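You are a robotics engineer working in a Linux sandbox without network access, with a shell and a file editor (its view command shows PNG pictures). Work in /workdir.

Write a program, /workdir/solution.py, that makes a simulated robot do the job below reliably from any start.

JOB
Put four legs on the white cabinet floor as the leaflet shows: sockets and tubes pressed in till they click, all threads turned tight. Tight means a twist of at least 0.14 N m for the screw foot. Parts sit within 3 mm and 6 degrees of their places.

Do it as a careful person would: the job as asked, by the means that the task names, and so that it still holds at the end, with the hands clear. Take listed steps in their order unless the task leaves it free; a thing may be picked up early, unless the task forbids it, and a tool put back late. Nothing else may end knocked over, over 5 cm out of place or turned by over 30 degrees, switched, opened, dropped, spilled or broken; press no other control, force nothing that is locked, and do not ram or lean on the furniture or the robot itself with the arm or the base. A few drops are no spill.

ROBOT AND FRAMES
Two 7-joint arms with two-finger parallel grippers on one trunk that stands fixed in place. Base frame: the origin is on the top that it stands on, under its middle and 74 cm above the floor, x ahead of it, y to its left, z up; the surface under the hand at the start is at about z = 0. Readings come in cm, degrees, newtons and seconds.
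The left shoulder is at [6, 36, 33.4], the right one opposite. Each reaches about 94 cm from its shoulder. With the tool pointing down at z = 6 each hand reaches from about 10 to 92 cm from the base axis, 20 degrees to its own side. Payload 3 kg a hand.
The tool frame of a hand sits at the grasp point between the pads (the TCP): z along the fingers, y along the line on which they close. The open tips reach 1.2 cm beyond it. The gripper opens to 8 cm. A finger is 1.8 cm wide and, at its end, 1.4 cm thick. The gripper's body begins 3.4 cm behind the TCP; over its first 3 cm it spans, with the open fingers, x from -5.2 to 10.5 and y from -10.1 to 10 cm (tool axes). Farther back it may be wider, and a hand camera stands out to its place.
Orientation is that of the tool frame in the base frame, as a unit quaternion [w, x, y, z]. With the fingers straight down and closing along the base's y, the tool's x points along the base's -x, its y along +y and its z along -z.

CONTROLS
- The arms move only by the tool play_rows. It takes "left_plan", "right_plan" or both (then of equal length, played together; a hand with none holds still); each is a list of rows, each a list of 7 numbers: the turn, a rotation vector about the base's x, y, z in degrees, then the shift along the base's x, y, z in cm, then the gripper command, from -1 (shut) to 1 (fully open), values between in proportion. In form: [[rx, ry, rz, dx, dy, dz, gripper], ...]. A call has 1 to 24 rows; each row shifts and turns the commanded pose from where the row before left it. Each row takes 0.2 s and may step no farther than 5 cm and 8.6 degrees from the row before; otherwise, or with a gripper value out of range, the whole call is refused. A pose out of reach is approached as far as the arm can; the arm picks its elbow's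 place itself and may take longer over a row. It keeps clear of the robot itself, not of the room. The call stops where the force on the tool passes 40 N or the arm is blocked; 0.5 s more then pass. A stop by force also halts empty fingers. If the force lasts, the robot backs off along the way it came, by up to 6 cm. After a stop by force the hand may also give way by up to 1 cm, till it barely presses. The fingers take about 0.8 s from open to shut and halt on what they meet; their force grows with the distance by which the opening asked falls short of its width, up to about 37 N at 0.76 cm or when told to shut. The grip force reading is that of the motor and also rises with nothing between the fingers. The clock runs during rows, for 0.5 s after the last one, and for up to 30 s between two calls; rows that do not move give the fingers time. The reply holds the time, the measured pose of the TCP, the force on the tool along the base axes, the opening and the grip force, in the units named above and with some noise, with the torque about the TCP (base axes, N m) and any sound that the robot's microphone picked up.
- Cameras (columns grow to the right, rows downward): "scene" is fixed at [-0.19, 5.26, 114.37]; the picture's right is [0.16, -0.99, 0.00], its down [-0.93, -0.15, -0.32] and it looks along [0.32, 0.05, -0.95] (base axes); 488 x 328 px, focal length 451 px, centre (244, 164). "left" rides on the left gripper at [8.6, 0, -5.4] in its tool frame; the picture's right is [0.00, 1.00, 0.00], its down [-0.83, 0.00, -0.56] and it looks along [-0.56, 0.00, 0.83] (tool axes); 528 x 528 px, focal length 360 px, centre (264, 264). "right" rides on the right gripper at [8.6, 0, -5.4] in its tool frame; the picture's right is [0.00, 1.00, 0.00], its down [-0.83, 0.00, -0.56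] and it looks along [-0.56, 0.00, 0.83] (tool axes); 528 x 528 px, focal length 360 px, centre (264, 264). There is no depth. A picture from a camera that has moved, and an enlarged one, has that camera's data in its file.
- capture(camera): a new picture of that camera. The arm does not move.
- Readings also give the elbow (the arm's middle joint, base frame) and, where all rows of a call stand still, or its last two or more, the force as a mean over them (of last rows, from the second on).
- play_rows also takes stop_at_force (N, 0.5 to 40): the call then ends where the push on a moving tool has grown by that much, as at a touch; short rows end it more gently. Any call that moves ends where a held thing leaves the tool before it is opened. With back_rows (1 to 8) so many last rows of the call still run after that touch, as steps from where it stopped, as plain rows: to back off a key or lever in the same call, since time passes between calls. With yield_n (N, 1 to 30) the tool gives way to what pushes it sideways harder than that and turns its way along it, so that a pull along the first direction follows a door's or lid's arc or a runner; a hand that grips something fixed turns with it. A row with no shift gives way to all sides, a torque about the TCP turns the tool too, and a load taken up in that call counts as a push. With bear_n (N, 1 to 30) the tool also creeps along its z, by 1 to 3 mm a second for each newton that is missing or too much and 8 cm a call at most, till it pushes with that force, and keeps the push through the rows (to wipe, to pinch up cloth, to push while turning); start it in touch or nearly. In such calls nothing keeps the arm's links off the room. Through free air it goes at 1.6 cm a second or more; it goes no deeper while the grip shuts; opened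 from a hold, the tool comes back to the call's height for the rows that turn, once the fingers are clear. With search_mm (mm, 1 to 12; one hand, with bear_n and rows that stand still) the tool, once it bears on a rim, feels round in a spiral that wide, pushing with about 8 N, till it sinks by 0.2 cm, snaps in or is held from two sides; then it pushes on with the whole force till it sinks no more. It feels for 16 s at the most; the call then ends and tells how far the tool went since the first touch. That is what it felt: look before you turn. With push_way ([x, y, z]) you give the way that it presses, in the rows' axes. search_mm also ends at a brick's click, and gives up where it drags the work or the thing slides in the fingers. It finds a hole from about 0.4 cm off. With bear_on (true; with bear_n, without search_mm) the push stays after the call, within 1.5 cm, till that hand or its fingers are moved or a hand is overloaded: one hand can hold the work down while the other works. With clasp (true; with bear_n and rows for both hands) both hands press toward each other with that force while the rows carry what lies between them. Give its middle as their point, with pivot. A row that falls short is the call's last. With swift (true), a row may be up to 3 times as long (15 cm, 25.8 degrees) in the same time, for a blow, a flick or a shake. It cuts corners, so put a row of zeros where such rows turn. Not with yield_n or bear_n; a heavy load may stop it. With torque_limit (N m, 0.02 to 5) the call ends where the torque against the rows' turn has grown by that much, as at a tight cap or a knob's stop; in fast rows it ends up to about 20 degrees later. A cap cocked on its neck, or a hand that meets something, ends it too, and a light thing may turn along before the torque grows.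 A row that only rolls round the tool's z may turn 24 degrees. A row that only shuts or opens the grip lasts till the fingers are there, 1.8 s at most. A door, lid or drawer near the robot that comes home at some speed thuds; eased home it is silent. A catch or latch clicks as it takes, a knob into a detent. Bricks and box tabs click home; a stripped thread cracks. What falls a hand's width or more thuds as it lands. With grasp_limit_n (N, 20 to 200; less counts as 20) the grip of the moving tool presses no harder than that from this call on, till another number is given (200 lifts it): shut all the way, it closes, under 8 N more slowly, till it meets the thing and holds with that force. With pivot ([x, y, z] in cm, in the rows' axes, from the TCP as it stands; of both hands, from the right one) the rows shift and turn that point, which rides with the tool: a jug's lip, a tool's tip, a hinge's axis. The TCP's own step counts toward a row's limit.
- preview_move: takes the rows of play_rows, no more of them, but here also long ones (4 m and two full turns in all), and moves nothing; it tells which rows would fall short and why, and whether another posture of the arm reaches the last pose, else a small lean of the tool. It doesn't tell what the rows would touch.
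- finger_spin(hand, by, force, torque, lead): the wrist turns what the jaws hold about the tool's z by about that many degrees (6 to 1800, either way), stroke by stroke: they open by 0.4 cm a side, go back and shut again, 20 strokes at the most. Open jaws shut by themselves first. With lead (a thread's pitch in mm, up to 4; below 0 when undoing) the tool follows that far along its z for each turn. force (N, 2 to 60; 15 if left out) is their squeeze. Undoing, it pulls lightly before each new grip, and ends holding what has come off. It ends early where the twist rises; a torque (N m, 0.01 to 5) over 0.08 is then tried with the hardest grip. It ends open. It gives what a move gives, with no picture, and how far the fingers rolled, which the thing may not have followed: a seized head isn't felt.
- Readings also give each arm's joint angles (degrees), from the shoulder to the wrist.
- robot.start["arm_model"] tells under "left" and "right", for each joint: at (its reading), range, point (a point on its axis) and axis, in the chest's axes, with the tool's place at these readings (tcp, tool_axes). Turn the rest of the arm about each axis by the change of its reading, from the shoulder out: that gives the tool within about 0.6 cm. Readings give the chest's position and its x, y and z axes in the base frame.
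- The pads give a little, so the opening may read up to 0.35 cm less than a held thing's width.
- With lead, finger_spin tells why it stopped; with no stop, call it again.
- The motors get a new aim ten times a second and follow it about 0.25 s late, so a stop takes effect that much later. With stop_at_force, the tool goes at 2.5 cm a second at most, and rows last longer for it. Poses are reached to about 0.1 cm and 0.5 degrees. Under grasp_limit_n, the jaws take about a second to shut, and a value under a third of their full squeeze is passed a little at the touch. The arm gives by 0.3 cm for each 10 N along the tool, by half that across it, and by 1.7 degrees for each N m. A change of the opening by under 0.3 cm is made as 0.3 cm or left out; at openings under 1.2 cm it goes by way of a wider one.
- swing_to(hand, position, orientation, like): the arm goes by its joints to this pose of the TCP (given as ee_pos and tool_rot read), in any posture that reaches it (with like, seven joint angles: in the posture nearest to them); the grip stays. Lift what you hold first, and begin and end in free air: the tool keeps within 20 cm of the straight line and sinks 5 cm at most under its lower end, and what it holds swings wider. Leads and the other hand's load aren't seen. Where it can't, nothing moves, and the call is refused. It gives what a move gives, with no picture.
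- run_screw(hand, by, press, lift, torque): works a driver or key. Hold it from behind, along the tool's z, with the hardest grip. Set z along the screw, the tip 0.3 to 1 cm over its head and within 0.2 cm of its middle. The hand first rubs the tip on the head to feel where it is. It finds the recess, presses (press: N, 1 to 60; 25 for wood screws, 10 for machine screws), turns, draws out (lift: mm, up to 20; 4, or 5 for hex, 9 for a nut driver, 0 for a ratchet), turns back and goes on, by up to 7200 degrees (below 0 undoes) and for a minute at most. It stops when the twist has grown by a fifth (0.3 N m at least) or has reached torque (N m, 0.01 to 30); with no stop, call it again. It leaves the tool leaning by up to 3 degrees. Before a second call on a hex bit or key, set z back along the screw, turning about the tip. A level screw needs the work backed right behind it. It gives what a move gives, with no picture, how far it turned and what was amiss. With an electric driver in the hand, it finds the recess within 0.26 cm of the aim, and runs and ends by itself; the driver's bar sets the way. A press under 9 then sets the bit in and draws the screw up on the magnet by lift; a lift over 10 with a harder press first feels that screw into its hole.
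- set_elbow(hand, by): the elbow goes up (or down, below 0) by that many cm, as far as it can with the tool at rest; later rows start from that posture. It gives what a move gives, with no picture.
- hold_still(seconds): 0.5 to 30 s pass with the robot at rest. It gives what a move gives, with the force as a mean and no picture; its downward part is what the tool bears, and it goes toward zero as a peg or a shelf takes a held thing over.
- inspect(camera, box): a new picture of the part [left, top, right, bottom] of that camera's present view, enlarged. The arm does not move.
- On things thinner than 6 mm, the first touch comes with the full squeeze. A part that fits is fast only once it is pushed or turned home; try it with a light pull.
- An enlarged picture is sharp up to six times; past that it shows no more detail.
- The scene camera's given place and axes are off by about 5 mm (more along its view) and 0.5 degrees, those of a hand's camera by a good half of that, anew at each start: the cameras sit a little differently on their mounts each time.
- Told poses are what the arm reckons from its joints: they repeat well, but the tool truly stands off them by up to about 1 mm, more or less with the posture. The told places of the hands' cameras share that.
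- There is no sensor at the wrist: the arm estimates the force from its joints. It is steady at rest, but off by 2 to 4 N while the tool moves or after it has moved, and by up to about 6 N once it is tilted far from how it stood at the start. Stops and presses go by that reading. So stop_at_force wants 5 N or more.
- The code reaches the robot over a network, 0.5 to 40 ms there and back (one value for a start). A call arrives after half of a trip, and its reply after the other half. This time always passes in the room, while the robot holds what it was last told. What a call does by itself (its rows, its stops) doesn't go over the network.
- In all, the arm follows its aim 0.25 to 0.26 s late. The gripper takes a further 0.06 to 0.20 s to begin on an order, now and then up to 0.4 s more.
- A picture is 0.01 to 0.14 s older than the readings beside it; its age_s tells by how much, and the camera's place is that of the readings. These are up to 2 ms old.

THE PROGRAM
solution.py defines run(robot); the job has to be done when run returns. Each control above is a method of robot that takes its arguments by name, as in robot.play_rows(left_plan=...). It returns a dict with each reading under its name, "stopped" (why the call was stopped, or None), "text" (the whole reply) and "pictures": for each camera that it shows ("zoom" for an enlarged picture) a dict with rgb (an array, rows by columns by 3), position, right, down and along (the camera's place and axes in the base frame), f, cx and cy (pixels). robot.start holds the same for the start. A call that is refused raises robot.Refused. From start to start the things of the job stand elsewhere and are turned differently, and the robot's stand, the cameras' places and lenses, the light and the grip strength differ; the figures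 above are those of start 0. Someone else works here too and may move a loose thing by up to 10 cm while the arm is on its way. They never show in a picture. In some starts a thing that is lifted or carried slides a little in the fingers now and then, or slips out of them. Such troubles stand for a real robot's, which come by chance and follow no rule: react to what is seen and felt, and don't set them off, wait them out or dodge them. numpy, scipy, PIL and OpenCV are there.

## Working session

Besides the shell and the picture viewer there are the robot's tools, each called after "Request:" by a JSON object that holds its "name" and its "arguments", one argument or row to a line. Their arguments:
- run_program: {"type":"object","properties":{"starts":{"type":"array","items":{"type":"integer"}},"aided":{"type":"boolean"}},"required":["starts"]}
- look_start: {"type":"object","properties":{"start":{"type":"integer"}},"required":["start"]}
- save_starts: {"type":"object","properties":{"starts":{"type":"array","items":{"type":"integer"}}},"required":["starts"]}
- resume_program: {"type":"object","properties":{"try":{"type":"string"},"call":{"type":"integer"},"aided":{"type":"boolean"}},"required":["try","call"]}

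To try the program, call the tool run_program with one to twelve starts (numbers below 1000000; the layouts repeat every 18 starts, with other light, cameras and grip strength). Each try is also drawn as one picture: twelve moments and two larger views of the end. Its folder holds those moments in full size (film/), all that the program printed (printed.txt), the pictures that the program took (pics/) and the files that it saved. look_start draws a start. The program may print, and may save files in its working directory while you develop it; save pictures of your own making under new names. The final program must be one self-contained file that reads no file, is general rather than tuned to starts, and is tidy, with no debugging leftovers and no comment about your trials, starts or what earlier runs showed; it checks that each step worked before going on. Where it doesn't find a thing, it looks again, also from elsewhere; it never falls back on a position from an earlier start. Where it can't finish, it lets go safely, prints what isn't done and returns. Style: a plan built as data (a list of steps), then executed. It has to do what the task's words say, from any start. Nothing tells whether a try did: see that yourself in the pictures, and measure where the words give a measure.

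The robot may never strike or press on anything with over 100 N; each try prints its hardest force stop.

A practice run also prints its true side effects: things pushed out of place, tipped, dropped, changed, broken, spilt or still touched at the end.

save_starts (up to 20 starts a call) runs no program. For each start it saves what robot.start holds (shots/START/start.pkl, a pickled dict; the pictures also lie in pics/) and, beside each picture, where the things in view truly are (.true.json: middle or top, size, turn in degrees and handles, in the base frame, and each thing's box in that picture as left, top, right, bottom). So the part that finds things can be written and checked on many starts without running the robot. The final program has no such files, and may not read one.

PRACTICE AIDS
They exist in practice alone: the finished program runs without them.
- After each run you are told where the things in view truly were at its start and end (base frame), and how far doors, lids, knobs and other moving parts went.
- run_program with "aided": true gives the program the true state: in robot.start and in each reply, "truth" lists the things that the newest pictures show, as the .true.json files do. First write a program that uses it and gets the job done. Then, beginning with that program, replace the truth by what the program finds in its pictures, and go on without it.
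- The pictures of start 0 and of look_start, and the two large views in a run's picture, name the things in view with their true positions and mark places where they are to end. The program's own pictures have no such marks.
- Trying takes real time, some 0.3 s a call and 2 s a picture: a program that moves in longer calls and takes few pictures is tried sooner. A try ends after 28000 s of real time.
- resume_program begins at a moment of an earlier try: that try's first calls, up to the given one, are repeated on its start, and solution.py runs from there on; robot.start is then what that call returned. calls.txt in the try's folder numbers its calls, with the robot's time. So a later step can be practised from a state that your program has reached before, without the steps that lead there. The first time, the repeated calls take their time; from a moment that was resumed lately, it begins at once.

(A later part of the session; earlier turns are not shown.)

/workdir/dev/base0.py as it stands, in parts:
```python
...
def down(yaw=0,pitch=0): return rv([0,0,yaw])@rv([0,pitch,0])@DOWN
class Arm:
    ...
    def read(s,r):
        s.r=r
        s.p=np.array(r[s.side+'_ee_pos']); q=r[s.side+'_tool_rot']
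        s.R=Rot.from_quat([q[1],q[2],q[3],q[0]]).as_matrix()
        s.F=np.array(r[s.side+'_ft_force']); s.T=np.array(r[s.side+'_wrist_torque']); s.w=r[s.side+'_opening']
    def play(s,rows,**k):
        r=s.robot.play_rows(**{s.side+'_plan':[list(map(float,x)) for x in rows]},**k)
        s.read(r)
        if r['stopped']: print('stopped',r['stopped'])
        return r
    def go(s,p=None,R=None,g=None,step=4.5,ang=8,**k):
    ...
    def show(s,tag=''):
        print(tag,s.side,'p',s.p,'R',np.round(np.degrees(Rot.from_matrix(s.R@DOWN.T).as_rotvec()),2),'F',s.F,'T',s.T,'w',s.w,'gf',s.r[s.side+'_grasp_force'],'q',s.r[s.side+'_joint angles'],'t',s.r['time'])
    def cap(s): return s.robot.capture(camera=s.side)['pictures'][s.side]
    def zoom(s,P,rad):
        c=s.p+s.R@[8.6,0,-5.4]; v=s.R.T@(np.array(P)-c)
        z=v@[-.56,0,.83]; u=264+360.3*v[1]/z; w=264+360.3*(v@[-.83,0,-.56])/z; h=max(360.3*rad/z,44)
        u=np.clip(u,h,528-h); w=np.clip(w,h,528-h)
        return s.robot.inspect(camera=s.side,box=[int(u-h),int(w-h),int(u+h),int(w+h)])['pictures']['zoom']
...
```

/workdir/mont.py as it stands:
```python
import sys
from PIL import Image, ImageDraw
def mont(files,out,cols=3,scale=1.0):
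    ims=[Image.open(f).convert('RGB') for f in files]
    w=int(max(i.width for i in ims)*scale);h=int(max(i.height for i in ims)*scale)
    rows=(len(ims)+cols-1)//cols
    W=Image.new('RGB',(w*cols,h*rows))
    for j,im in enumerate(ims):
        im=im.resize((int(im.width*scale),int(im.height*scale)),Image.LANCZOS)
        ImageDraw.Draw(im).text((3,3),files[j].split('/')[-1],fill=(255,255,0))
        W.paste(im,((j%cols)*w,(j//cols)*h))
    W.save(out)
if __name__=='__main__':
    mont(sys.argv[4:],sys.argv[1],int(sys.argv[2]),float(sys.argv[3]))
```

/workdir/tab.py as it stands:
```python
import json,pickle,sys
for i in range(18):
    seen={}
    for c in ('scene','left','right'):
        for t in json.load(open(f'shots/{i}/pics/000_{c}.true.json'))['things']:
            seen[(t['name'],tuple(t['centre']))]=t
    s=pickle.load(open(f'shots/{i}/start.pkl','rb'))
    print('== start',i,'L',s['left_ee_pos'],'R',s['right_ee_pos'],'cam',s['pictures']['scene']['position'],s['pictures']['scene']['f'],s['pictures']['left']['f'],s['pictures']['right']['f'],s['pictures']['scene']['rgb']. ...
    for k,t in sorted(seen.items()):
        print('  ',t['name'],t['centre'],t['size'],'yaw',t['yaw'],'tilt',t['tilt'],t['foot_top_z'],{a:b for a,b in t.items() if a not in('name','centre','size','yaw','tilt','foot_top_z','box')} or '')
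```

```bash
cd /workdir; sed -i 's/for i in range(18):/for i in map(int,sys.argv[1:]):/' tab.py; python3 tab.py 18 27 45 63 29 47 65 31 49 67 | sed 's/\[5.2, 8.2, 4.2\]//; s/\[3.4, 3.4, 8.2\]//; s/\[5.2, 5.2, 4.6\]//' | awk '!seen[$0]++'
```

```text
== start 18 L [47.47, 47.53, 33.95] R [51.68, -4.81, 35.15] cam [  5.37   7.71 117.59] 446.9 360.3 360.3 (328, 488, 3) [-0.0, -0.01, 33.39]
   cabinet floor [33.7, 12.0, 2.4] [33.0, 26.4, 1.8] yaw -90.0 tilt 0 [1.5, 3.3] 
   leg kit board [35.5, 12.0, 1.8] [86.0, 33.0, 3.5] yaw -90.0 tilt 0 [0.0, 3.5] 
   leg leaflet [65.4, 14.8, 13.3] [42.0, 19.3, 26.5] yaw -90.0 tilt 0 [0.0, 26.5] 
   leg socket [21.6, -31.5, 2.8]  yaw -142.0 tilt 24 [-1.0, 6.5] 
   leg socket [28.0, -12.5, 3.8]  yaw -90.0 tilt 0 [1.8, 5.9] 
   leg socket [28.0, 36.5, 3.8]  yaw -90.0 tilt 0 [1.8, 5.9] 
   leg socket [30.6, 54.7, 3.6]  yaw -80.0 tilt 0 [1.5, 5.7] 
   leg tube [35.3, -8.2, 3.2]  yaw 72.0 tilt 90 [1.5, 4.9] 
   leg tube [38.0, -30.7, 3.2]  yaw 117.0 tilt 90 [1.5, 4.9] 
   leg tube [39.7, 41.2, 3.2]  yaw -91.0 tilt 90 [1.5, 4.9] 
   leg tube [49.4, 52.1, 3.2]  yaw -163.0 tilt 90 [1.5, 4.9] 
   screw foot [46.7, 36.5, 3.8]  yaw -90.0 tilt 0 [1.5, 6.1] 
   screw foot [47.2, -27.0, 3.8]  yaw 122.0 tilt 0 [1.5, 6.1] 
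   screw foot [49.9, -8.6, 3.8]  yaw 95.0 tilt 0 [1.5, 6.1] 
   screw foot [50.4, 44.5, 3.8]  yaw -137.0 tilt 0 [1.5, 6.1] 
== start 27 L [52.51, 22.39, 31.72] R [59.27, -17.1, 36.54] cam [  0.65 -83.92  79.31] 380.7 360.3 360.3 (328, 488, 3) [-0.01, -0.0, 33.39]
   cabinet floor [33.7, 2.0, 2.4] [33.0, 26.4, 1.8] yaw -90.0 tilt 0 [1.5, 3.3] 
   leg kit board [35.5, 2.0, 1.8] [86.0, 33.0, 3.5] yaw -90.0 tilt 0 [0.0, 3.5] 
   leg leaflet [63.3, 6.8, 13.3] [42.0, 19.3, 26.5] yaw -90.0 tilt 0 [0.0, 26.5] 
   leg socket [20.3, -27.0, 2.9]  yaw 75.0 tilt 14 [-0.2, 6.0] 
   leg socket [26.2, -43.0, 2.0]  yaw -95.0 tilt 25 [-0.9, 5.0] 
   leg socket [28.0, 26.5, 3.8]  yaw -90.0 tilt 0 [1.8, 5.9] 
   leg socket [28.0, 37.0, 3.8]  yaw -90.0 tilt 0 [1.8, 5.9] 
   leg tube [34.6, 43.9, 3.2]  yaw -57.0 tilt 91 [1.1, 5.3] 
   leg tube [42.3, 33.3, 3.2]  yaw -13.0 tilt 90 [1.1, 5.3] 
   leg tube [42.7, -26.5, 3.2]  yaw -7.0 tilt 90 [0.8, 5.6] 
   leg tube [52.7, -47.2, 1.7]  yaw 147.0 tilt 90 [-0.6, 4.0] 
   screw foot [46.7, -22.5, 3.8]  yaw -90.0 tilt 0 [1.5, 6.1] 
   screw foot [46.7, 26.5, 3.8]  yaw -90.0 tilt 0 [1.5, 6.1] 
   screw foot [51.1, 37.0, 3.8]  yaw 22.0 tilt 0 [1.5, 6.1] 
   screw foot [54.0, -52.6, 2.3]  yaw 173.0 tilt 180 [0.0, 4.6] 
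== start 45 L [54.66, 21.93, 34.02] R [50.08, -15.96, 31.21] cam [-12.4    7.23 115.37] 450.6 360.3 360.3 (328, 488, 3) [0.01, 0.0, 33.4]
== start 63 L [56.87, 21.84, 30.74] R [58.85, -22.78, 35.8] cam [  2.07   2.9  119.75] 450.6 360.3 360.3 (328, 488, 3) [0.01, 0.0, 33.38]
== start 29 L [53.48, 37.02, 35.03] R [58.43, -13.7, 29.52] cam [-11.7    3.24 118.46] 450.6 360.3 360.3 (328, 488, 3) [-0.01, -0.01, 33.4]
   leg leaflet [65.1, 2.4, 13.3] [42.0, 19.3, 26.5] yaw -89.0 tilt 0 [0.0, 26.5] 
   leg socket [24.3, -35.5, 3.8]  yaw -143.0 tilt 4 [1.4, 6.2] 
   leg socket [36.0, -41.7, 2.8]  yaw 42.0 tilt 14 [-0.3, 6.0] 
   leg tube [19.6, -20.2, 3.2]  yaw 116.0 tilt 90 [1.5, 4.9] 
   leg tube [27.2, 45.3, 3.2]  yaw -170.0 tilt 90 [1.5, 4.9] 
   leg tube [38.0, 26.5, 5.6]  yaw -90.0 tilt 0 [1.5, 9.7] 
   leg tube [50.3, -48.2, 1.7]  yaw 107.0 tilt 90 [-0.5, 4.0] 
   screw foot [42.1, -30.8, 3.8]  yaw 93.0 tilt 0 [1.5, 6.1] 
   screw foot [47.3, 54.7, 2.3]  yaw 173.0 tilt 180 [0.0, 4.6] 
   screw foot [47.8, 32.9, 3.8]  yaw -146.0 tilt 0 [1.5, 6.1] 
   screw foot [49.9, -26.9, 3.8]  yaw 22.0 tilt 0 [1.5, 6.1] 
== start 47 L [51.29, 24.44, 28.64] R [54.64, -18.11, 28.33] cam [  0.29   9.65 123.27] 438.3 360.3 360.3 (328, 488, 3) [0.0, 0.0, 33.39]
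   leg tube [27.2, 45.3, 3.2]  yaw -171.0 tilt 90 [1.5, 4.9] 
   leg tube [50.2, -48.2, 1.7]  yaw 107.0 tilt 90 [-0.5, 4.0] 
== start 65 L [51.3, 27.71, 32.81] R [58.25, -14.24, 31.91] cam [  1.26   8.61 122.63] 424.4 360.3 360.3 (328, 488, 3) [-0.02, 0.02, 33.41]
== start 31 L [61.62, 29.45, 36.47] R [61.7, -27.17, 34.52] cam [  6.26 -10.17 114.04] 445.3 360.3 360.3 (328, 488, 3) [0.02, -0.0, 33.41]
   leg leaflet [64.7, -5.4, 13.3] [42.0, 19.3, 26.5] yaw -87.0 tilt 0 [0.0, 26.5] 
   leg socket [20.7, -35.2, 3.5]  yaw -174.0 tilt 25 [0.6, 6.5] 
   leg socket [36.4, -40.0, 2.8]  yaw -172.0 tilt 14 [-0.3, 6.0] 
   leg tube [38.0, -33.0, 5.6]  yaw -90.0 tilt 0 [1.5, 9.7] 
   leg tube [38.0, -22.5, 5.6]  yaw -90.0 tilt 0 [1.5, 9.7] 
   leg tube [42.3, 24.0, 3.2]  yaw -171.0 tilt 90 [1.3, 5.1] 
   leg tube [46.5, 47.8, 2.4]  yaw -164.0 tilt 101 [-0.4, 5.2] 
   screw foot [30.7, 56.2, 2.3]  yaw 44.0 tilt 180 [0.0, 4.6] 
   screw foot [39.5, 33.6, 3.8]  yaw -53.0 tilt 0 [1.5, 6.1] 
   screw foot [49.8, -34.3, 3.8]  yaw 42.0 tilt 0 [1.5, 6.1] 
== start 49 L [46.0, 25.93, 33.62] R [62.74, -19.95, 30.4] cam [  6.15  -3.21 114.89] 450.6 360.3 360.3 (328, 488, 3) [-0.01, 0.01, 33.4]
   leg tube [46.5, 47.9, 2.4]  yaw -164.0 tilt 101 [-0.4, 5.2] 
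== start 67 L [54.45, 34.01, 30.08] R [55.47, -19.85, 27.6] cam [ -74.59 -139.17  154.3 ] 450.6 360.3 360.3 (328, 488, 3) [0.0, 0.0, 33.41]
```

```bash
cd /workdir; cat > dev/kin0.py <<'E'
def skew(a): return np.array([[0,-a[2],a[1]],[a[2],0,-a[0]],[-a[1],a[0],0]])
class Chain:
    def __init__(s,start,side):
        m=start['arm_model'][side]; c=np.array(start['chest position'])
        s.at=np.array(m['at']); s.lo,s.hi=np.array(m['range']).T
        s.pt=np.array(m['point'])+c; s.ax=np.array(m['axis']); s.ax/=np.linalg.norm(s.ax,axis=1)[:,None]
        s.tcp=np.array(m['tcp'])+c; s.R0=Rot.from_matrix(np.array(m['tool_axes']).T).as_matrix()
        s.K=np.array([skew(a) for a in s.ax]); s.K2=s.K@s.K
    def fk(s,q):
        q=np.radians(np.atleast_2d(q)-s.at); n=len(q)
        R=np.tile(np.eye(3),(n,1,1)); t=np.zeros((n,3)); P=np.empty((n,7,3)); A=np.empty((n,7,3))
        for j in range(7):
            P[:,j]=R@s.pt[j]+t; A[:,j]=R@s.ax[j]
            R=R@(np.eye(3)+np.sin(q[:,j,None,None])*s.K[j]+(1-np.cos(q[:,j,None,None]))*s.K2[j])
            t=P[:,j]-R@s.pt[j]
        return R@s.tcp+t,R@s.R0,P,A
    def ik(s,p,R,q,it=40,margin=3):
        q=np.array(q,float)
        for i in range(it):
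            pp,RR,P,A=s.fk(q)
            e=np.concatenate([(p-pp)/30,Rot.from_matrix(R@RR.transpose(0,2,1)).as_rotvec()],1)
            J=np.concatenate([np.cross(A,pp[:,None]-P)/30,A],2)
            e2=e/np.maximum(1,np.linalg.norm(e,axis=1)/0.5)[:,None]
            for k in range(2):
                dq=(J@np.linalg.solve(J.transpose(0,2,1)@J+1e-3*np.eye(6),e2[...,None]))[...,0]
                blocked=((q<=s.lo+margin)&(dq<0))|((q>=s.hi-margin)&(dq>0))
                J=J*~blocked[...,None]
            q=np.clip(q+np.degrees(dq),s.lo+margin,s.hi-margin)
        return q,np.linalg.norm(e,axis=1)<2e-3
def quat(R):
    x,y,z,w=Rot.from_matrix(R).as_quat(); return [float(w),float(x),float(y),float(z)]
def best_ik(ch,p,R,q0,n=200,w=0.3):
    rng=np.random.default_rng(0)
    seeds=np.vstack([q0,rng.uniform(ch.lo,ch.hi,(n,7))])
    q,ok=ch.ik(np.array(p,float),R,seeds)
    P=ch.fk(q)[2]
    ok&=(P[:,3,2]>25)
    if not ok.any(): return None
    mar=np.minimum(q-ch.lo,ch.hi-q)
    c=w*np.abs(q-q0).sum(1)/100+(1/(mar/10)).sum(1)+np.abs(q[:,2])/100-P[:,3,2]/30
    c[~ok]=1e9
    return q[np.argmin(c)]
def swing(A,p,R,q=None):
    if not hasattr(A,'ch'): A.ch=Chain(A.robot.start,A.side)
    q0=np.array(A.r[A.side+'_joint angles'])
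    if q is None: q=best_ik(A.ch,p,R,q0)
    if q is None: print('no ik',p); return None
    t=time.time()
    try:
        r=A.robot.swing_to(hand=A.side,position=list(map(float,p)),orientation=quat(R),like=list(map(float,q)))
    except A.robot.Refused as e:
        print('refused',p,np.round(q),e); return None
    A.read(r); print('swing',np.round(q,1),r['stopped'],'real',round(time.time()-t,1)); A.show()
    return r
E
cat dev/base0.py dev/kin0.py > solution.py; cat >> solution.py <<'E'
def run(robot):
    L=Arm(robot,'left'); R=Arm(robot,'right')
    r=swing(L,[35,45,40],down(0,34)); print(r['text']); print(r.keys())
    print(L.ch.fk(L.r['left_joint angles'])[:2])
    L.cap()
    swing(R,[35,-35,45],down(0,34)); R.cap()
    swing(L,[40,5,40],down(180,-10)); L.cap()
    swing(L,[40,5,40],down(120,0)); L.cap()
    swing(L,[40,5,40],down(-120,0)); L.cap()
    # handover postures
    HL=np.array([[0,0,1],[1,0,0],[0,-1,0]],float).T; HL[:,1]=np.cross(HL[:,2],HL[:,0])
    HR=np.array([[1,0,0],[1,0,0],[0,1,0]],float).T; HR[:,1]=np.cross(HR[:,2],HR[:,0])
    swing(L,[40,8,40],HL); swing(R,[40,-8,40],HR)
    for k in range(4):
        r=robot.preview_move(right_plan=[[0,0,0,0,4,0,1]]); print(r['text'])
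        r=R.go(R.p+[0,3.7,0]); R.show(); print(r['stopped'], r['text'][-300:])
    R.cap(); L.cap(); robot.capture(camera='scene')
    R.go(R.p+[0,-15,0])
    swing(R,[45,-40,40],down(0))
    swing(L,[35,0,35],down(0))
    for yaw in (0,45,90,135,-45,-90):
        if swing(L,[24,-24,25],down(yaw)):
            for tgt in ([19,-33,5],[14.4,-19.8,5],[21.6,-31.5,5],[2.1,-22.6,2]):
                d=np.array(tgt)-L.p
                r=robot.preview_move(left_plan=[[0,0,0,d[0],d[1],0,1],[0,0,0,0,0,d[2],1]]); print(yaw,tgt,r['text'])
    L.cap()
E
```

```text
(no output)
```

Request:
{"name": "run_program", "arguments": {
  "starts": [2]
}}

```text
start 2: the program ran to its end; ended at 48 s after 57 calls; force stops 0; side effects: none; picture: runs/006_start2/film.png
truly, at the start (base frame, cm): leg socket middle [23.0, 26.5, 3.8], turned -90.0 degrees; leg socket middle [25.6, 44.5, 3.6], turned -88.0 degrees; leg socket middle [24.9, -44.0, 2.0], turned -74.0 degrees; leg socket middle [26.3, -30.7, 3.8], turned 33.0 degrees; leg tube middle [34.9, 30.7, 3.2], turned -144.0 degrees; leg tube middle [16.7, 49.4, 1.7], turned 49.0 degrees; leg tube middle [2.1, -22.6, 1.7], turned -162.0 degrees; leg tube middle [37.8, -30.7, 3.2], turned 157.0 degrees; screw foot middle [41.7, 26.5, 3.8], turned -90.0 degrees; screw foot middle [46.0, 34.0, 3.8], turned -25.0 degrees; screw foot middle [41.7, -22.5, 3.8], turned -90.0 degrees; screw foot middle [49.4, -40.1, 1.9], turned 55.0 degrees; leg leaflet middle [60.7, 0.2, 13.3], turned -92.0 degrees; cabinet floor middle [28.7, 2.0, 2.4], turned -90.0 degrees; leg kit board middle [30.5, 2.0, 1.8], turned -90.0 degrees
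truly, at the end (base frame, cm): leg socket middle [24.9, -44.0, 2.0], turned -74.0 degrees; leg socket middle [26.3, -30.7, 3.8], turned 33.0 degrees; leg tube middle [2.1, -22.6, 1.7], turned -162.0 degrees; leg tube middle [37.8, -30.7, 3.2], turned 157.0 degrees; screw foot middle [41.7, 26.5, 3.8], turned -90.0 degrees; screw foot middle [46.0, 34.0, 3.8], turned -25.0 degrees; screw foot middle [41.7, -22.5, 3.8], turned -90.0 degrees; screw foot middle [49.4, -40.1, 1.9], turned 55.0 degrees; cabinet floor middle [28.7, 2.0, 2.4], turned -90.0 degrees; leg kit board middle [30.5, 2.0, 1.8], turned -90.0 degrees
bot's body; short by 6.9 cm and 0.0 degrees; no clear posture reaches the last pose from here; it does with the tool turned by [0.0, 30.0, 0.0] degrees about the base axes)
135 [2.1, -22.6, 2] left hand would fall short: row 1, 2 (row 1: the arm would meet the other arm; short by 18.9 cm and 0.0 degrees; no clear posture reaches the last pose from here)
swing [ 70.5  18.    3.1 106.9  -1.2  55.1  29.1] None real 4.9
 left p [ 23.99 -24.01  24.98] R [  0.24  -0.12 -45.13] F [-0.7  0.  -0.9] T [0.02 0.09 0.01] w 8.01 gf 0.0 q [72.0, 18.1, 1.4, 106.7, -0.7, 55.3, 28.6] t 46.2
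-45 [19, -33, 5] left hand would fall short: row 1, 2 (row 1: the arm would meet the other arm; short by 3.6 cm and 0.0 degrees; no clear posture reaches the last pose from here)
-45 [14.4, -19.8, 5] left hand would fall short: row 1, 2 (row 1: the arm would meet the other arm; short by 6.7 cm and 0.0 degrees; no clear posture reaches the last pose from here; it does with the tool turned by [-21.0, 21.0, 0.0] degrees about the base axes)
-45 [21.6, -31.5, 5] left hand would fall short: row 2 (row 2: the arm would meet the robot's body; short by 6.9 cm and 0.0 degrees; no clear posture reaches the last pose from here; it does with the tool turned by [0.0, 30.0, 0.0] degrees about the base axes)
-45 [2.1, -22.6, 2] left hand would fall short: row 1, 2 (row 1: the arm would meet the other arm; short by 18.5 cm and 0.0 degrees; no clear posture reaches the last pose from here)
swing [ 69.1  18.1   4.6 106.9  -1.7  55.1 -15.6] None real 1.7
 left p [ 24.04 -23.98  24.94] R [  0.13  -0.   -90.16] F [0.6 0.7 0.3] T [-0.01  0.17  0.02] w 8.01 gf 0.0 q [66.1, 18.2, 7.8, 106.8, -3.1, 55.2, -14.8] t 48.2
-90 [19, -33, 5] left hand would fall short: row 1, 2 (row 1: the arm would meet the other arm; short by 8.0 cm and 0.0 degrees; no clear posture reaches the last pose from here)
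-90 [14.4, -19.8, 5] left hand would fall short: row 1, 2 (row 1: the arm would meet the other arm; short by 7.3 cm and 0.0 degrees; another posture of the arm reaches the last pose)
-90 [21.6, -31.5, 5] left hand would fall short: row 1, 2 (row 1: the arm would meet the other arm; short by 4.8 cm and 0.0 degrees; no clear posture reaches the last pose from here)
-90 [2.1, -22.6, 2] left hand would fall short: row 1, 2 (row 1: the arm would meet the other arm; short by 19.9 cm and 0.0 degrees; no clear posture reaches the last pose from here; it does with the tool turned by [-21.0, -21.0, 0.0] degrees about the base axes)
```

```bash
cd /workdir; D=$(ls -d runs/*start2 | tail -1); cat $D/printed.txt; cat $D/calls.txt | tr '\n' ';'; python3 mont.py pics/a.png 3 1 $(ls $D/pics/*.png | grep -v 000_)
```

```text
swing [-11.6 -23.3  -0.4 130.8  -7.1 105.7 -11.9] None real 1.8
 left p [34.94 45.02 39.94] R [-0.23 33.97  0.  ] F [-0.3  0.8  0.5] T [-0.17  0.13  0.16] w 8.01 gf 0.0 q [-10.7, -23.3, -1.3, 130.9, -7.2, 105.8, -11.6] t 1.9
time: 1.9
left_ee_pos: [34.94, 45.02, 39.94]
left_tool_rot: [-0.292, 0.0, 0.956, -0.002]
left_ft_force: [-0.3, 0.8, 0.5]
left_wrist_torque: [-0.17, 0.13, 0.16]
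left_opening: 8.01
left_grasp_force: 0.0
left_joint angles: [-10.7, -23.3, -1.3, 130.9, -7.2, 105.8, -11.6]
left_elbow: [1.1, 35.3, 65.7]
right_ee_pos: [69.47, -36.0, 24.08]
right_tool_rot: [0.0, 0.0, 1.0, -0.001]
right_ft_force: [0.0, -0.1, 0.1]
right_wrist_torque: [-0.01, -0.09, 0.02]
right_opening: 8.01
right_grasp_force: 0.1
right_joint angles: [0.0, 20.0, 0.0, 105.4, -0.1, 54.6, 0.0]
right_elbow: [24.61, -35.99, 60.31]
chest position: [0.01, -0.01, 33.41]
chest axes: [[1.0, 0.0001, -0.0001], [-0.0001, 1.0, 0.0], [0.0001, 0.0, 1.0]]
dict_keys(['stopped', 'text', 'time', 'left_ee_pos', 'left_tool_rot', 'left_ft_force', 'left_wrist_torque', 'left_opening', 'left_grasp_force', 'left_joint angles', 'left_elbow', 'right_ee_pos', 'right_tool_rot', 'right_ft_force', 'right_wrist_torque', 'right_opening', 'right_grasp_force', 'right_joint angles', 'right_elbow', 'chest position', 'chest axes', 'pictures'])
(array([[34.94284468, 44.99882209, 39.97041189]]), array([[[-8.28615363e-01, -1.00727969e-03, -5.59817440e-01],
        [ 2.84724699e-04,  9.99997494e-01, -2.22073185e-03],
        [ 5.59818274e-01, -1.99952638e-03, -8.28612999e-01]]]))
swing [  0.7 -25.2   0.6 125.    0.9 114.1   1.2] None real 2.1
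 right p [ 34.92 -35.01  45.  ] R [ 0.   33.72  0.  ] F [-0.3 -0.2  0.5] T [-0.01 -0.41 -0.1 ] w 8.01 gf 0.0 q [0.7, -25.5, 0.5, 125.2, 0.9, 113.9, 1.2] t 4.1
swing [  32.3  -13.     6.8  121.5    7.9   79.3 -143.2] None real 2.7
 left p [40.03  4.94 39.97] R [ -15.47    0.18 -179.22] F [ 0.7  0.4 -1.3] T [-0.07  0.14 -0.15] w 8.01 gf 0.2 q [32.0, -12.9, 7.1, 121.4, 7.8, 79.3, -143.0] t 8.0
swing [  45.6  -17.7   -2.9  127.6   -0.9   70.1 -196.8] None real 1.5
 left p [40.04  5.03 39.99] R [  0.     0.14 119.74] F [-0.8  0.3 -0.1] T [-0.03 -0.06 -0.09] w 8.01 gf 0.0 q [45.1, -17.7, -2.5, 127.6, -0.7, 70.0, -197.4] t 10.0
swing [ 42.4 -17.6  -0.  127.5  -0.   70.1 -77.6] None real 2.9
 left p [40.02  5.   39.99] R [  -0.28    0.14 -119.84] F [-0.3 -0.5 -1.4] T [ 0.07  0.09 -0.06] w 8.01 gf 0.0 q [40.4, -17.5, 1.7, 127.4, 0.8, 70.2, -78.1] t 13.6
swing [ 21.8 -24.5  -6.4 156.3  98.9  76.4  46.6] None real 3.5
 left p [39.98  8.01 40.02] R [-69.45  69.17  69.45] F [ 1.7  2.5 -1.4] T [-0.06  0.32  0.27] w 8.01 gf 0.0 q [22.0, -24.5, -6.6, 156.3, 98.7, 76.5, 46.7] t 17.4
refused [40, -8, 40] [ -63.  -73.   69.  162.  145.  135. -194.] it found no way there; nothing moved
every row is in reach
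 right p [ 34.96 -31.25  45.  ] R [-0.35 33.83  0.12] F [0.9 0.2 1.8] T [ 0.09 -0.42 -0.21] w 8.01 gf 0.0 q [2.2, -24.9, 3.5, 124.8, 4.4, 113.8, 5.4] t 18.2
None g: 8.01
right_grasp_force: 0.0
right_joint angles: [2.2, -24.9, 3.5, 124.8, 4.4, 113.8, 5.4]
right_elbow: [0.09, -35.71, 65.48]
right joints allow a turn about the tool's z of: [200.0, -300.0]
chest position: [0.01, -0.01, 33.41]
chest axes: [[1.0, -0.0001, 0.0], [0.0001, 1.0, 0.0], [0.0, 0.0, 1.0]]
every row is in reach
 right p [ 34.96 -27.57  44.98] R [-0.23 33.83  0.12] F [-0.6  0.8  1.9] T [ 0.1  -0.7   0.13] w 8.01 gf 0.1 q [3.7, -24.1, 6.3, 124.0, 7.8, 113.4, 9.6] t 18.9
None _opening: 8.01
right_grasp_force: 0.1
right_joint angles: [3.7, -24.1, 6.3, 124.0, 7.8, 113.4, 9.6]
right_elbow: [0.58, -35.38, 65.59]
right joints allow a turn about the tool's z of: [200.0, -310.0]
chest position: [0.01, -0.01, 33.41]
chest axes: [[1.0, 0.0, 0.0], [0.0, 1.0, 0.0], [0.0, 0.0, 1.0]]
every row is in reach
 right p [ 34.96 -23.84  44.99] R [-0.23 33.83  0.12] F [-0.9  0.6  2. ] T [-0.12 -0.65 -0.09] w 8.01 gf 0.1 q [5.1, -22.7, 9.1, 122.7, 11.1, 112.7, 13.7] t 19.7
None opening: 8.01
right_grasp_force: 0.1
right_joint angles: [5.1, -22.7, 9.1, 122.7, 11.1, 112.7, 13.7]
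right_elbow: [1.21, -35.1, 65.71]
right joints allow a turn about the tool's z of: [200.0, -310.0]
chest position: [0.01, -0.01, 33.41]
chest axes: [[1.0, 0.0, 0.0], [0.0, 1.0, 0.0], [0.0, 0.0, 1.0]]
every row is in reach
 right p [ 34.95 -20.21  45.  ] R [-0.23 33.83  0.  ] F [-1.6 -0.2  1.8] T [ 0.12 -0.62 -0.06] w 8.01 gf 0.0 q [6.5, -20.9, 11.8, 121.0, 14.0, 111.9, 17.8] t 20.5
None opening: 8.01
right_grasp_force: 0.0
right_joint angles: [6.5, -20.9, 11.8, 121.0, 14.0, 111.9, 17.8]
right_elbow: [2.1, -34.7, 65.79]
right joints allow a turn about the tool's z of: [190.0, -240.0]
chest position: [0.01, -0.01, 33.41]
chest axes: [[1.0, 0.0, 0.0], [0.0, 1.0, 0.0], [0.0, 0.0, 1.0]]
swing [ -1.  -30.1  -4.1 138.3  -2.2  71.8  -3.9] None real 1.5
 right p [ 45.   -40.03  39.97] R [0.11 0.23 0.11] F [-2.2 -0.2  0.4] T [-0.06 -0.48  0.06] w 8.01 gf 0.0 q [-1.4, -29.9, -3.9, 138.1, -1.9, 71.9, -4.2] t 23.8
swing [ 50.4 -15.4   0.7 132.9   0.2  62.6  51. ] None real 2.7
 left p [3.499e+01 1.000e-02 3.503e+01] R [0.34 0.   0.11] F [ 0.  -0.4 -0.5] T [ 0.04  0.03 -0.09] w 8.01 gf 0.2 q [50.0, -15.4, 1.1, 132.7, 0.2, 62.9, 51.1] t 26.9
swing [ 65.7  18.2   8.3 106.9  -3.1  55.1  75.4] None real 1.8
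 left p [ 23.97 -24.    25.03] R [ 0.   -0.11  0.  ] F [ 0.1  2.  -0.7] T [-0.32  0.06  0.1 ] w 8.01 gf 0.1 q [65.1, 18.2, 8.9, 106.9, -3.6, 55.2, 75.6] t 28.8
0 [19, -33, 5] left hand would fall short: row 1, 2 (row 1: the arm would meet the other arm; short by 7.9 cm and 0.0 degrees; no clear posture reaches the last pose from here)
0 [14.4, -19.8, 5] left hand would fall short: row 1, 2 (row 1: the arm would meet the other arm; short by 7.7 cm and 0.0 degrees; no clear posture reaches the last pose from here; it does with the tool turned by [-11.0, 11.0, 0.0] degrees about the base axes)
0 [21.6, -31.5, 5] left hand would fall short: row 1, 2 (row 1: the arm would meet the other arm; short by 4.5 cm and 0.0 degrees; no clear posture reaches the last pose from here)
0 [2.1, -22.6, 2] left hand would fall short: row 1, 2 (row 1: the arm would meet the other arm; short by 20.1 cm and 0.0 degrees; no clear posture reaches the last pose from here)
swing [113.6  24.4 -44.8 106.2  20.2  57.6 105.3] None real 2.2
 left p [ 24.02 -24.01  25.06] R [ 0.   -0.12 45.13] F [ 0.5  0.8 -1. ] T [-0.08  0.08 -0.18] w 8.01 gf 0.1 q [113.1, 24.2, -44.3, 106.2, 19.7, 57.5, 105.7] t 31.2
45 [19, -33, 5] left hand would fall short: row 1, 2 (row 1: the arm would meet the other arm; short by 4.6 cm and 0.0 degrees; no clear posture reaches the last pose from here)
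45 [14.4, -19.8, 5] left hand would fall short: row 1, 2 (row 1: the arm would meet the other arm; short by 7.0 cm and 0.0 degrees; no clear posture reaches the last pose from here; it does with the tool turned by [-30.0, 0.0, 0.0] degrees about the base axes)
45 [21.6, -31.5, 5] left hand would fall short: row 1, 2 (row 1: the arm would meet the other arm; short by 0.9 cm and 0.0 degrees; no clear posture reaches the last pose from here; it does with the tool turned by [-21.0, 21.0, 0.0] degrees about the base axes)
45 [2.1, -22.6, 2] left hand would fall short: row 1, 2 (row 1: the arm would meet the other arm; short by 18.9 cm and 0.0 degrees; no clear posture reaches the last pose from here)
swing [  75.9   18.    -2.8  106.9    1.1   55.1 -197.4] None real 7.4
 left p [ 23.98 -24.    25.02] R [ 0.  0. 90.] F [-0.1  0.6 -1.1] T [-0.05  0.02 -0.03] w 8.01 gf 0.1 q [71.4, 18.0, 2.1, 106.9, -0.8, 55.0, -196.2] t 39.2
90 [19, -33, 5] left hand would fall short: row 1, 2 (row 1: the arm would meet the other arm; short by 6.7 cm and 0.0 degrees; no clear posture reaches the last pose from here)
90 [14.4, -19.8, 5] left hand would fall short: row 1, 2 (row 1: the arm would meet the other arm; short by 7.6 cm and 0.0 degrees; no clear posture reaches the last pose from here; it does with the tool turned by [-11.0, 11.0, 0.0] degrees about the base axes)
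90 [21.6, -31.5, 5] left hand would fall short: row 1, 2 (row 1: the arm would meet the other arm; short by 2.7 cm and 0.0 degrees; no clear posture reaches the last pose from here)
90 [2.1, -22.6, 2] left hand would fall short: row 1, 2 (row 1: the arm would meet the other arm; short by 19.7 cm and 0.0 degrees; no clear posture reaches the last pose from here)
swing [  72.9   18.     0.5  106.9   -0.2   55.1 -151.6] None real 1.6
 left p [ 23.99 -24.01  25.  ] R [  0.15   0.   134.97] F [ 0.3  1.2 -0.8] T [-0.16  0.08 -0.14] w 8.01 gf 0.0 q [74.7, 18.1, -1.5, 106.8, 0.6, 55.2, -152.1] t 41.1
135 [19, -33, 5] left hand would fall short: row 1, 2 (row 1: the arm would meet the other arm; short by 4.1 cm and 0.0 degrees; no clear posture reaches the last pose from here)
135 [14.4, -19.8, 5] left hand would fall short: row 1, 2 (row 1: the arm would meet the other arm; short by 7.1 cm and 0.0 degrees; no clear posture reaches the last pose from here; it does with the tool turned by [-30.0, 0.0, 0.0] degrees about the base axes)
135 [21.6, -31.5, 5] left hand would fall short: row 2 (row 2: the arm would meet the robot's body; short by 6.9 cm and 0.0 degrees; no clear posture reaches the last pose from here; it does with the tool turned by [0.0, 30.0, 0.0] degrees about the base axes)
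135 [2.1, -22.6, 2] left hand would fall short: row 1, 2 (row 1: the arm would meet the other arm; short by 18.9 cm and 0.0 degrees; no clear posture reaches the last pose from here)
swing [ 70.5  18.    3.1 106.9  -1.2  55.1  29.1] None real 4.9
 left p [ 23.99 -24.01  24.98] R [  0.24  -0.12 -45.13] F [-0.7  0.  -0.9] T [0.02 0.09 0.01] w 8.01 gf 0.0 q [72.0, 18.1, 1.4, 106.7, -0.7, 55.3, 28.6] t 46.2
-45 [19, -33, 5] left hand would fall short: row 1, 2 (row 1: the arm would meet the other arm; short by 3.6 cm and 0.0 degrees; no clear posture reaches the last pose from here)
-45 [14.4, -19.8, 5] left hand would fall short: row 1, 2 (row 1: the arm would meet the other arm; short by 6.7 cm and 0.0 degrees; no clear posture reaches the last pose from here; it does with the tool turned by [-21.0, 21.0, 0.0] degrees about the base axes)
-45 [21.6, -31.5, 5] left hand would fall short: row 2 (row 2: the arm would meet the robot's body; short by 6.9 cm and 0.0 degrees; no clear posture reaches the last pose from here; it does with the tool turned by [0.0, 30.0, 0.0] degrees about the base axes)
-45 [2.1, -22.6, 2] left hand would fall short: row 1, 2 (row 1: the arm would meet the other arm; short by 18.5 cm and 0.0 degrees; no clear posture reaches the last pose from here)
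swing [ 69.1  18.1   4.6 106.9  -1.7  55.1 -15.6] None real 1.7
 left p [ 24.04 -23.98  24.94] R [  0.13  -0.   -90.16] F [0.6 0.7 0.3] T [-0.01  0.17  0.02] w 8.01 gf 0.0 q [66.1, 18.2, 7.8, 106.8, -3.1, 55.2, -14.8] t 48.2
-90 [19, -33, 5] left hand would fall short: row 1, 2 (row 1: the arm would meet the other arm; short by 8.0 cm and 0.0 degrees; no clear posture reaches the last pose from here)
-90 [14.4, -19.8, 5] left hand would fall short: row 1, 2 (row 1: the arm would meet the other arm; short by 7.3 cm and 0.0 degrees; another posture of the arm reaches the last pose)
-90 [21.6, -31.5, 5] left hand would fall short: row 1, 2 (row 1: the arm would meet the other arm; short by 4.8 cm and 0.0 degrees; no clear posture reaches the last pose from here)
-90 [2.1, -22.6, 2] left hand would fall short: row 1, 2 (row 1: the arm would meet the other arm; short by 19.9 cm and 0.0 degrees; no clear posture reaches the last pose from here; it does with the tool turned by [-21.0, -21.0, 0.0] degrees about the base axes)
1 1.9 s swing_to;2 1.9 s capture;3 4.1 s swing_to;4 4.1 s capture;5 8.0 s swing_to;6 8.0 s capture;7 10.0 s swing_to;8 10.1 s capture;9 13.6 s swing_to;10 13.7 s capture;11 17.4 s swing_to;12 17.5 s preview_move;13 18.2 s play_rows;14 18.2 s preview_move;15 18.9 s play_rows;16 19.0 s preview_move;17 19.7 s play_rows;18 19.8 s preview_move;19 20.5 s play_rows;20 20.5 s capture;21 20.5 s capture;22 20.6 s capture;23 22.1 s play_rows;24 23.8 s swing_to;25 26.9 s swing_to;26 28.8 s swing_to;27 28.8 s preview_move;28 28.9 s preview_move;29 28.9 s preview_move;30 28.9 s preview_move;31 31.2 s swing_to;32 31.2 s preview_move;33 31.3 s preview_move;34 31.3 s preview_move;35 31.3 s preview_move;36 39.2 s swing_to;37 39.2 s preview_move;38 39.2 s preview_move;39 39.3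 s preview_move;40 39.3 s preview_move;41 41.1 s swing_to;42 41.1 s preview_move;43 41.2 s preview_move;44 41.2 s preview_move;45 41.2 s preview_move;46 46.2 s swing_to;47 46.3 s preview_move;48 46.3 s preview_move;49 46.3 s preview_move;50 46.4 s preview_move;51 48.2 s swing_to;52 48.2 s preview_move;53 48.2 s preview_move;54 48.3 s preview_move;55 48.3 s preview_move;56 48.3 s capture;
```

View /workdir/pics/a.png

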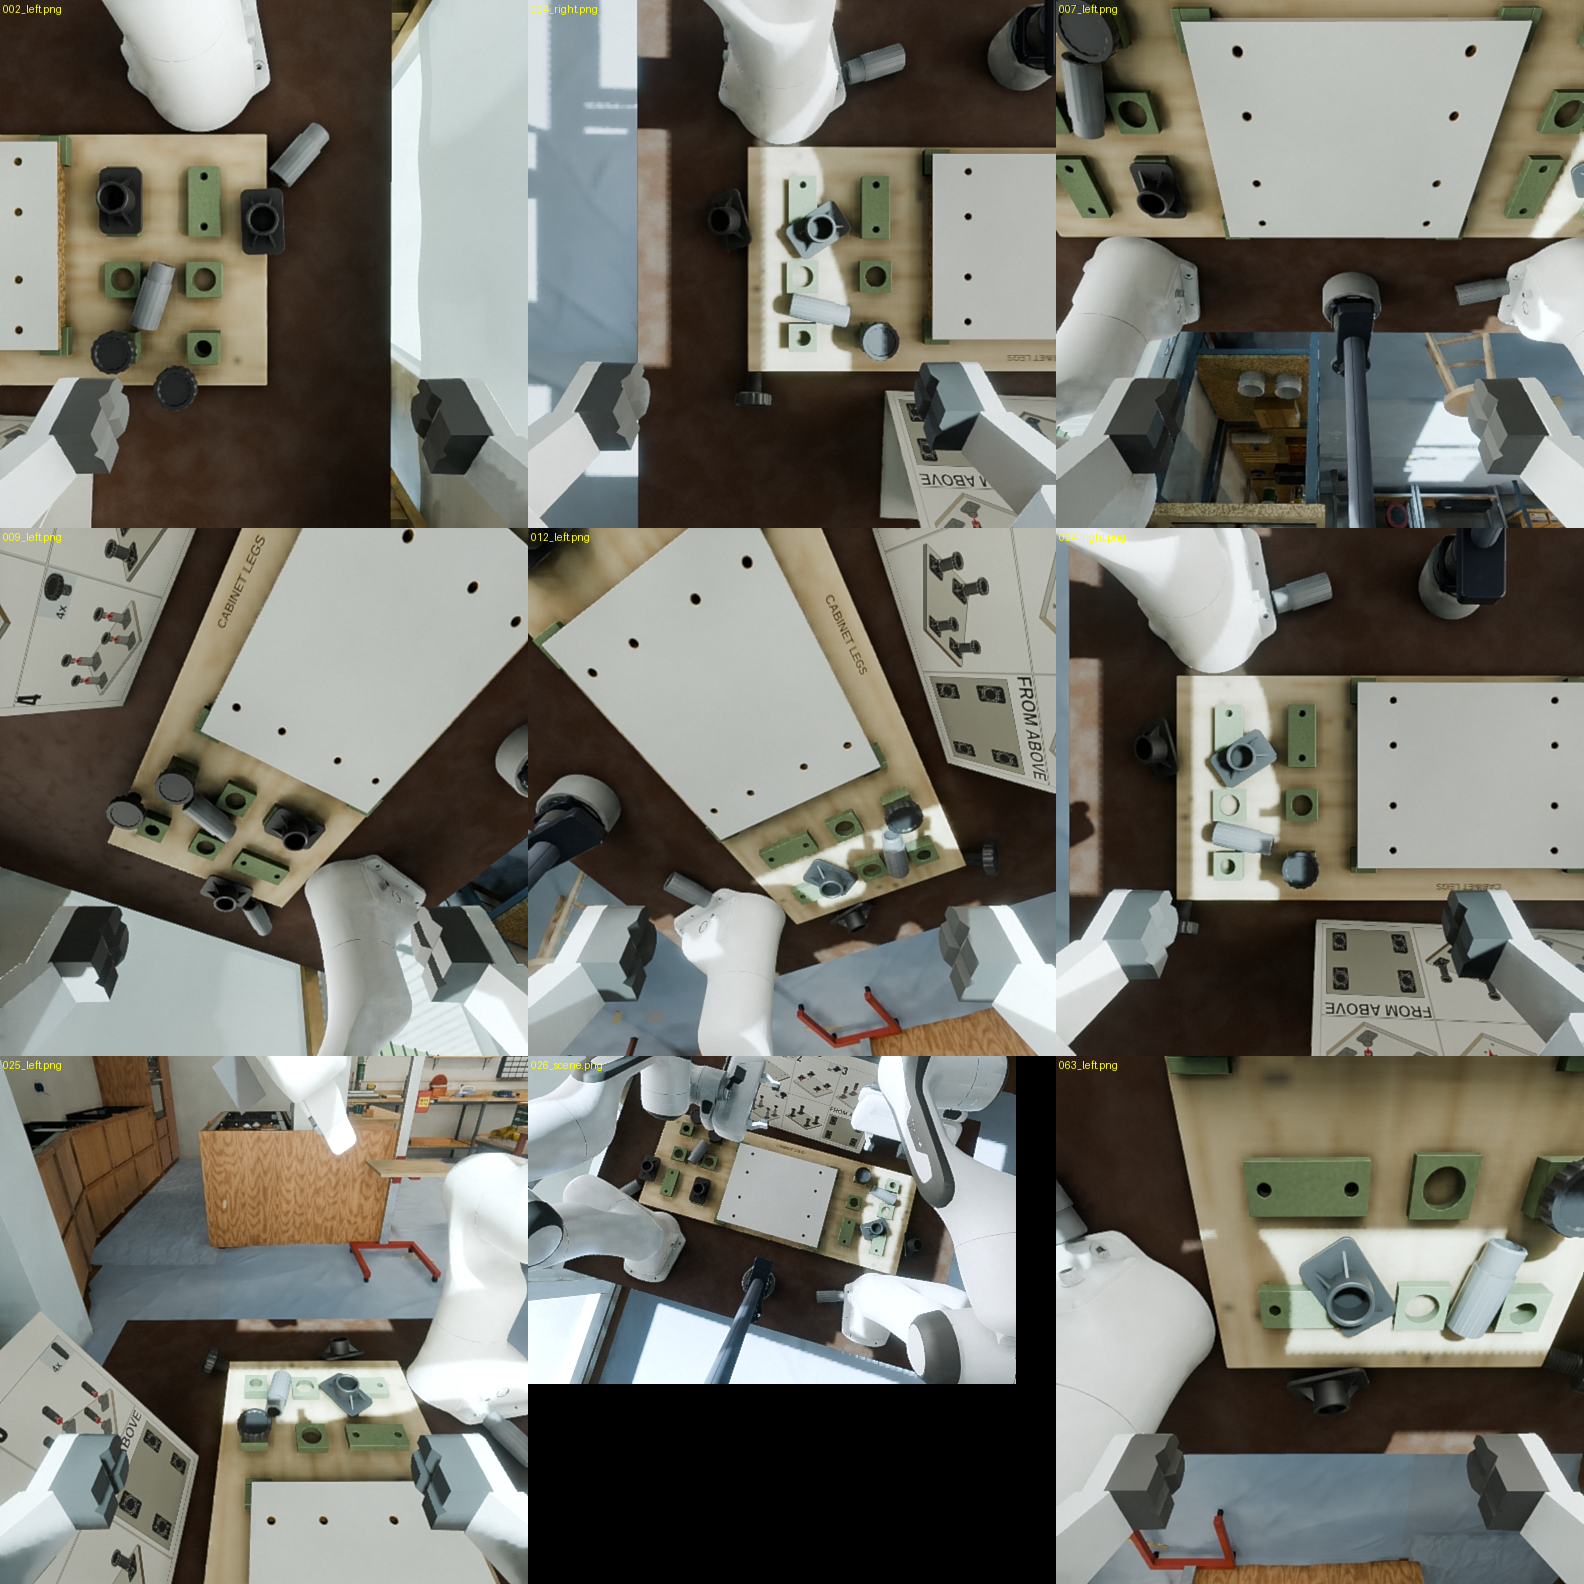

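```bash
cd /workdir; cat > dev/pic.py <<'E'
import json, numpy as np, cv2
from PIL import Image
def load(path):
    d=json.load(open(path.replace('.png','.json')))
    d={k:(np.array(v) if isinstance(v,list) else v) for k,v in d.items()}
    d['rgb']=np.array(Image.open(path).convert('RGB')); return d
def proj(c,P):
    v=np.asarray(P,float)-c['position']; z=v@c['along']
    return np.stack([c['cx']+c['f']*(v@c['right'])/z,c['cy']+c['f']*(v@c['down'])/z],-1)
def back(c,uv,z):
    uv=np.asarray(uv,float)
    d=c['along']+((uv[...,0]-c['cx'])/c['f'])[...,None]*c['right']+((uv[...,1]-c['cy'])/c['f'])[...,None]*c['down']
    return c['position']+d*((z-c['position'][2])/d[...,2])[...,None]
def ortho(c,x0,x1,y0,y1,z,res):
    X,Y=np.meshgrid(np.arange(x0,x1,res),np.arange(y0,y1,res),indexing='ij')
    uv=proj(c,np.stack([X,Y,X*0+z],-1)).astype(np.float32)-0.5
    return cv2.remap(c['rgb'],uv[...,0],uv[...,1],cv2.INTER_CUBIC)
E
python3 - <<'E'
import sys; sys.path.insert(0,'dev')
from pic import *
D='runs/006_start2/pics/'
for n in ('002_left','004_right','024_right','007_left','009_left','012_left'):
    c=load(D+n+'.png'); g=c['rgb'].astype(float).mean(2)
    bg=cv2.medianBlur(c['rgb'],21).astype(float).mean(2)
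    m=((g<bg*0.6)&(bg>150)).astype(np.uint8)
    k,l,st,ce=cv2.connectedComponentsWithStats(m)
    P=back(c,ce[1:]+.5,3.3)-[28.7,2,0]
    ok=(abs(P[:,0])<12.5)&(abs(abs(P[:,1])-13)<1.5)&(st[1:,4]>8)
    print(n,np.round(P[ok,:2],2).tolist(), st[1:,2][ok])
c=load(D+'002_left.png')
o=ortho(c,10,50,14,54,2.5,0.04)
o=np.ascontiguousarray(o)
for v in range(10,50,5):
    cv2.line(o,(0,int((v-10)/.04)),(1000,int((v-10)/.04)),(255,0,0),1); cv2.putText(o,str(v),(0,int((v-10)/.04)+14),0,.5,(255,255,0))
for v in range(15,54,5):
    cv2.line(o,(int((v-14)/.04),0),(int((v-14)/.04),1000),(255,0,0),1); cv2.putText(o,str(v),(int((v-14)/.04)+2,30),0,.5,(255,255,0))
Image.fromarray(o).save('pics/a.png')
E
```

```text
002_left [[-10.69, 11.6], [-4.26, 11.62], [4.39, 11.66], [10.81, 11.68]] [8 7 8 8]
004_right [[-10.64, -12.16], [-4.3, -12.15], [4.21, -12.13], [10.58, -12.14]] [7 8 8 7]
024_right [[-10.6, -11.95], [-4.27, -11.94], [4.27, -11.95], [10.66, -11.93]] [7 7 8 8]
007_left [[11.08, -11.94], [4.62, -11.96], [-4.05, -11.97], [-10.48, -12.01]] [11 10  8  7]
009_left [[4.16, -12.01], [-4.55, -12.06], [-11.03, -12.1]] [12 11 10]
012_left [[11.05, 11.59], [4.61, 11.56], [-4.04, 11.53], [-10.48, 11.51], [11.14, -11.58], [4.67, -11.61], [-3.94, -11.61], [-10.35, -11.62]] [11 11 10  9  8  8  7  6]
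```

View /workdir/pics/a.png

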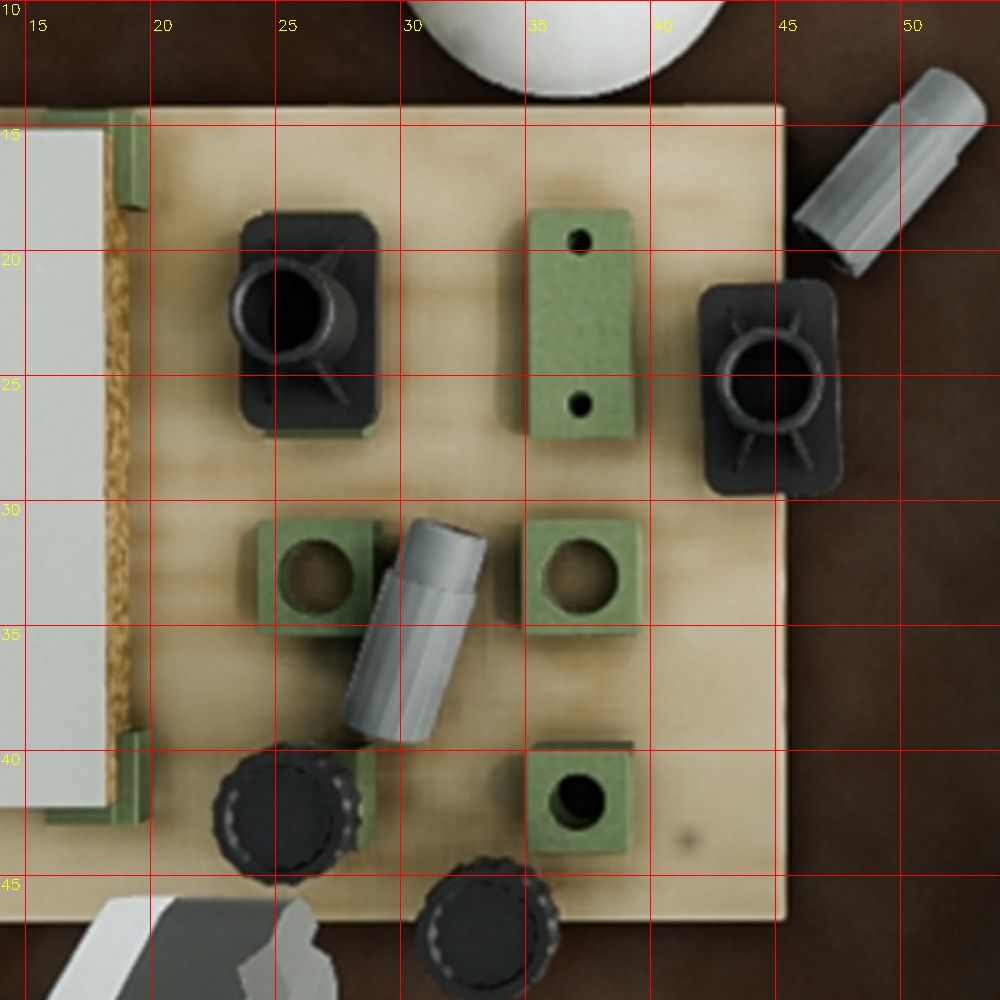

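```bash
cd /workdir; cat >> dev/kin0.py <<'E'
def extra(r):
    return [l for l in r['text'].split('\n') if not l.startswith(('left_','right_','chest','time','left joints','right joints'))]
def exact(A,p,R=None,n=2):
    for i in range(n): A.go(p,R)
def probe(A,dz,n,tag='',fmax=38):
    for i in range(n):
        r=A.play([[0,0,0,0,0,-dz,A.g]])
        print(tag,np.round(A.p,2),'F',A.F,'T',A.T,'w',A.w,extra(r))
        if r['stopped'] or A.F[2]>fmax: break
def truth(robot,name):
    r=robot.capture(camera='scene')
    print([(t['centre'],t['yaw'],t['tilt'],t['foot_top_z']) for t in r.get('truth',[]) if name in t['name']])
def grip(A,g):
    A.g=g; r=A.play([[0,0,0,0,0,0,g]]); print('grip',A.w,A.r[A.side+'_grasp_force'],A.F,extra(r))
E
cat dev/base0.py dev/kin0.py > solution.py; cat >> solution.py <<'E'
def run(robot):
    L=Arm(robot,'left'); R=Arm(robot,'right')
    swing(L,[40,45,35],down(0))
    swing(R,[28,-12.5,20],down(0))
    grip(R,0.5)
    exact(R,[28,-12.5,8],down(0)); exact(R,[28,-12.5,4.9],down(0)); R.cap()
    grip(R,-1); R.show(); R.cap()
    R.go([28,-12.5,22]); R.show(); R.cap(); R.zoom(R.p-[0,0,1.5],5.5)
    R.go([40,0,25])
    for yaw,el in ((-90,5),(-90,-20),(-150,0)):
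        Rl=down(yaw,el-56); al=Rl@np.array([-.56,0,.83]); c=R.p-[0,0,1.5]-24*al
        if swing(L,c-Rl@[8.6,0,-5.4],Rl): L.zoom(R.p-[0,0,1.5],5)
    swing(L,[40,45,35],down(0))
    exact(R,[41.2,0.2,10],down(0)); R.cap()
    exact(R,[41.2,0.2,7],down(0)); R.cap()
    exact(R,[41.2,0.2,6.5],down(0))
    probe(R,0.12,22)
    truth(robot,'socket')
    grip(R,0.5); R.go(R.p+[0,0,10]); R.cap(); truth(robot,'socket')
E
```

```text
(no output)
```

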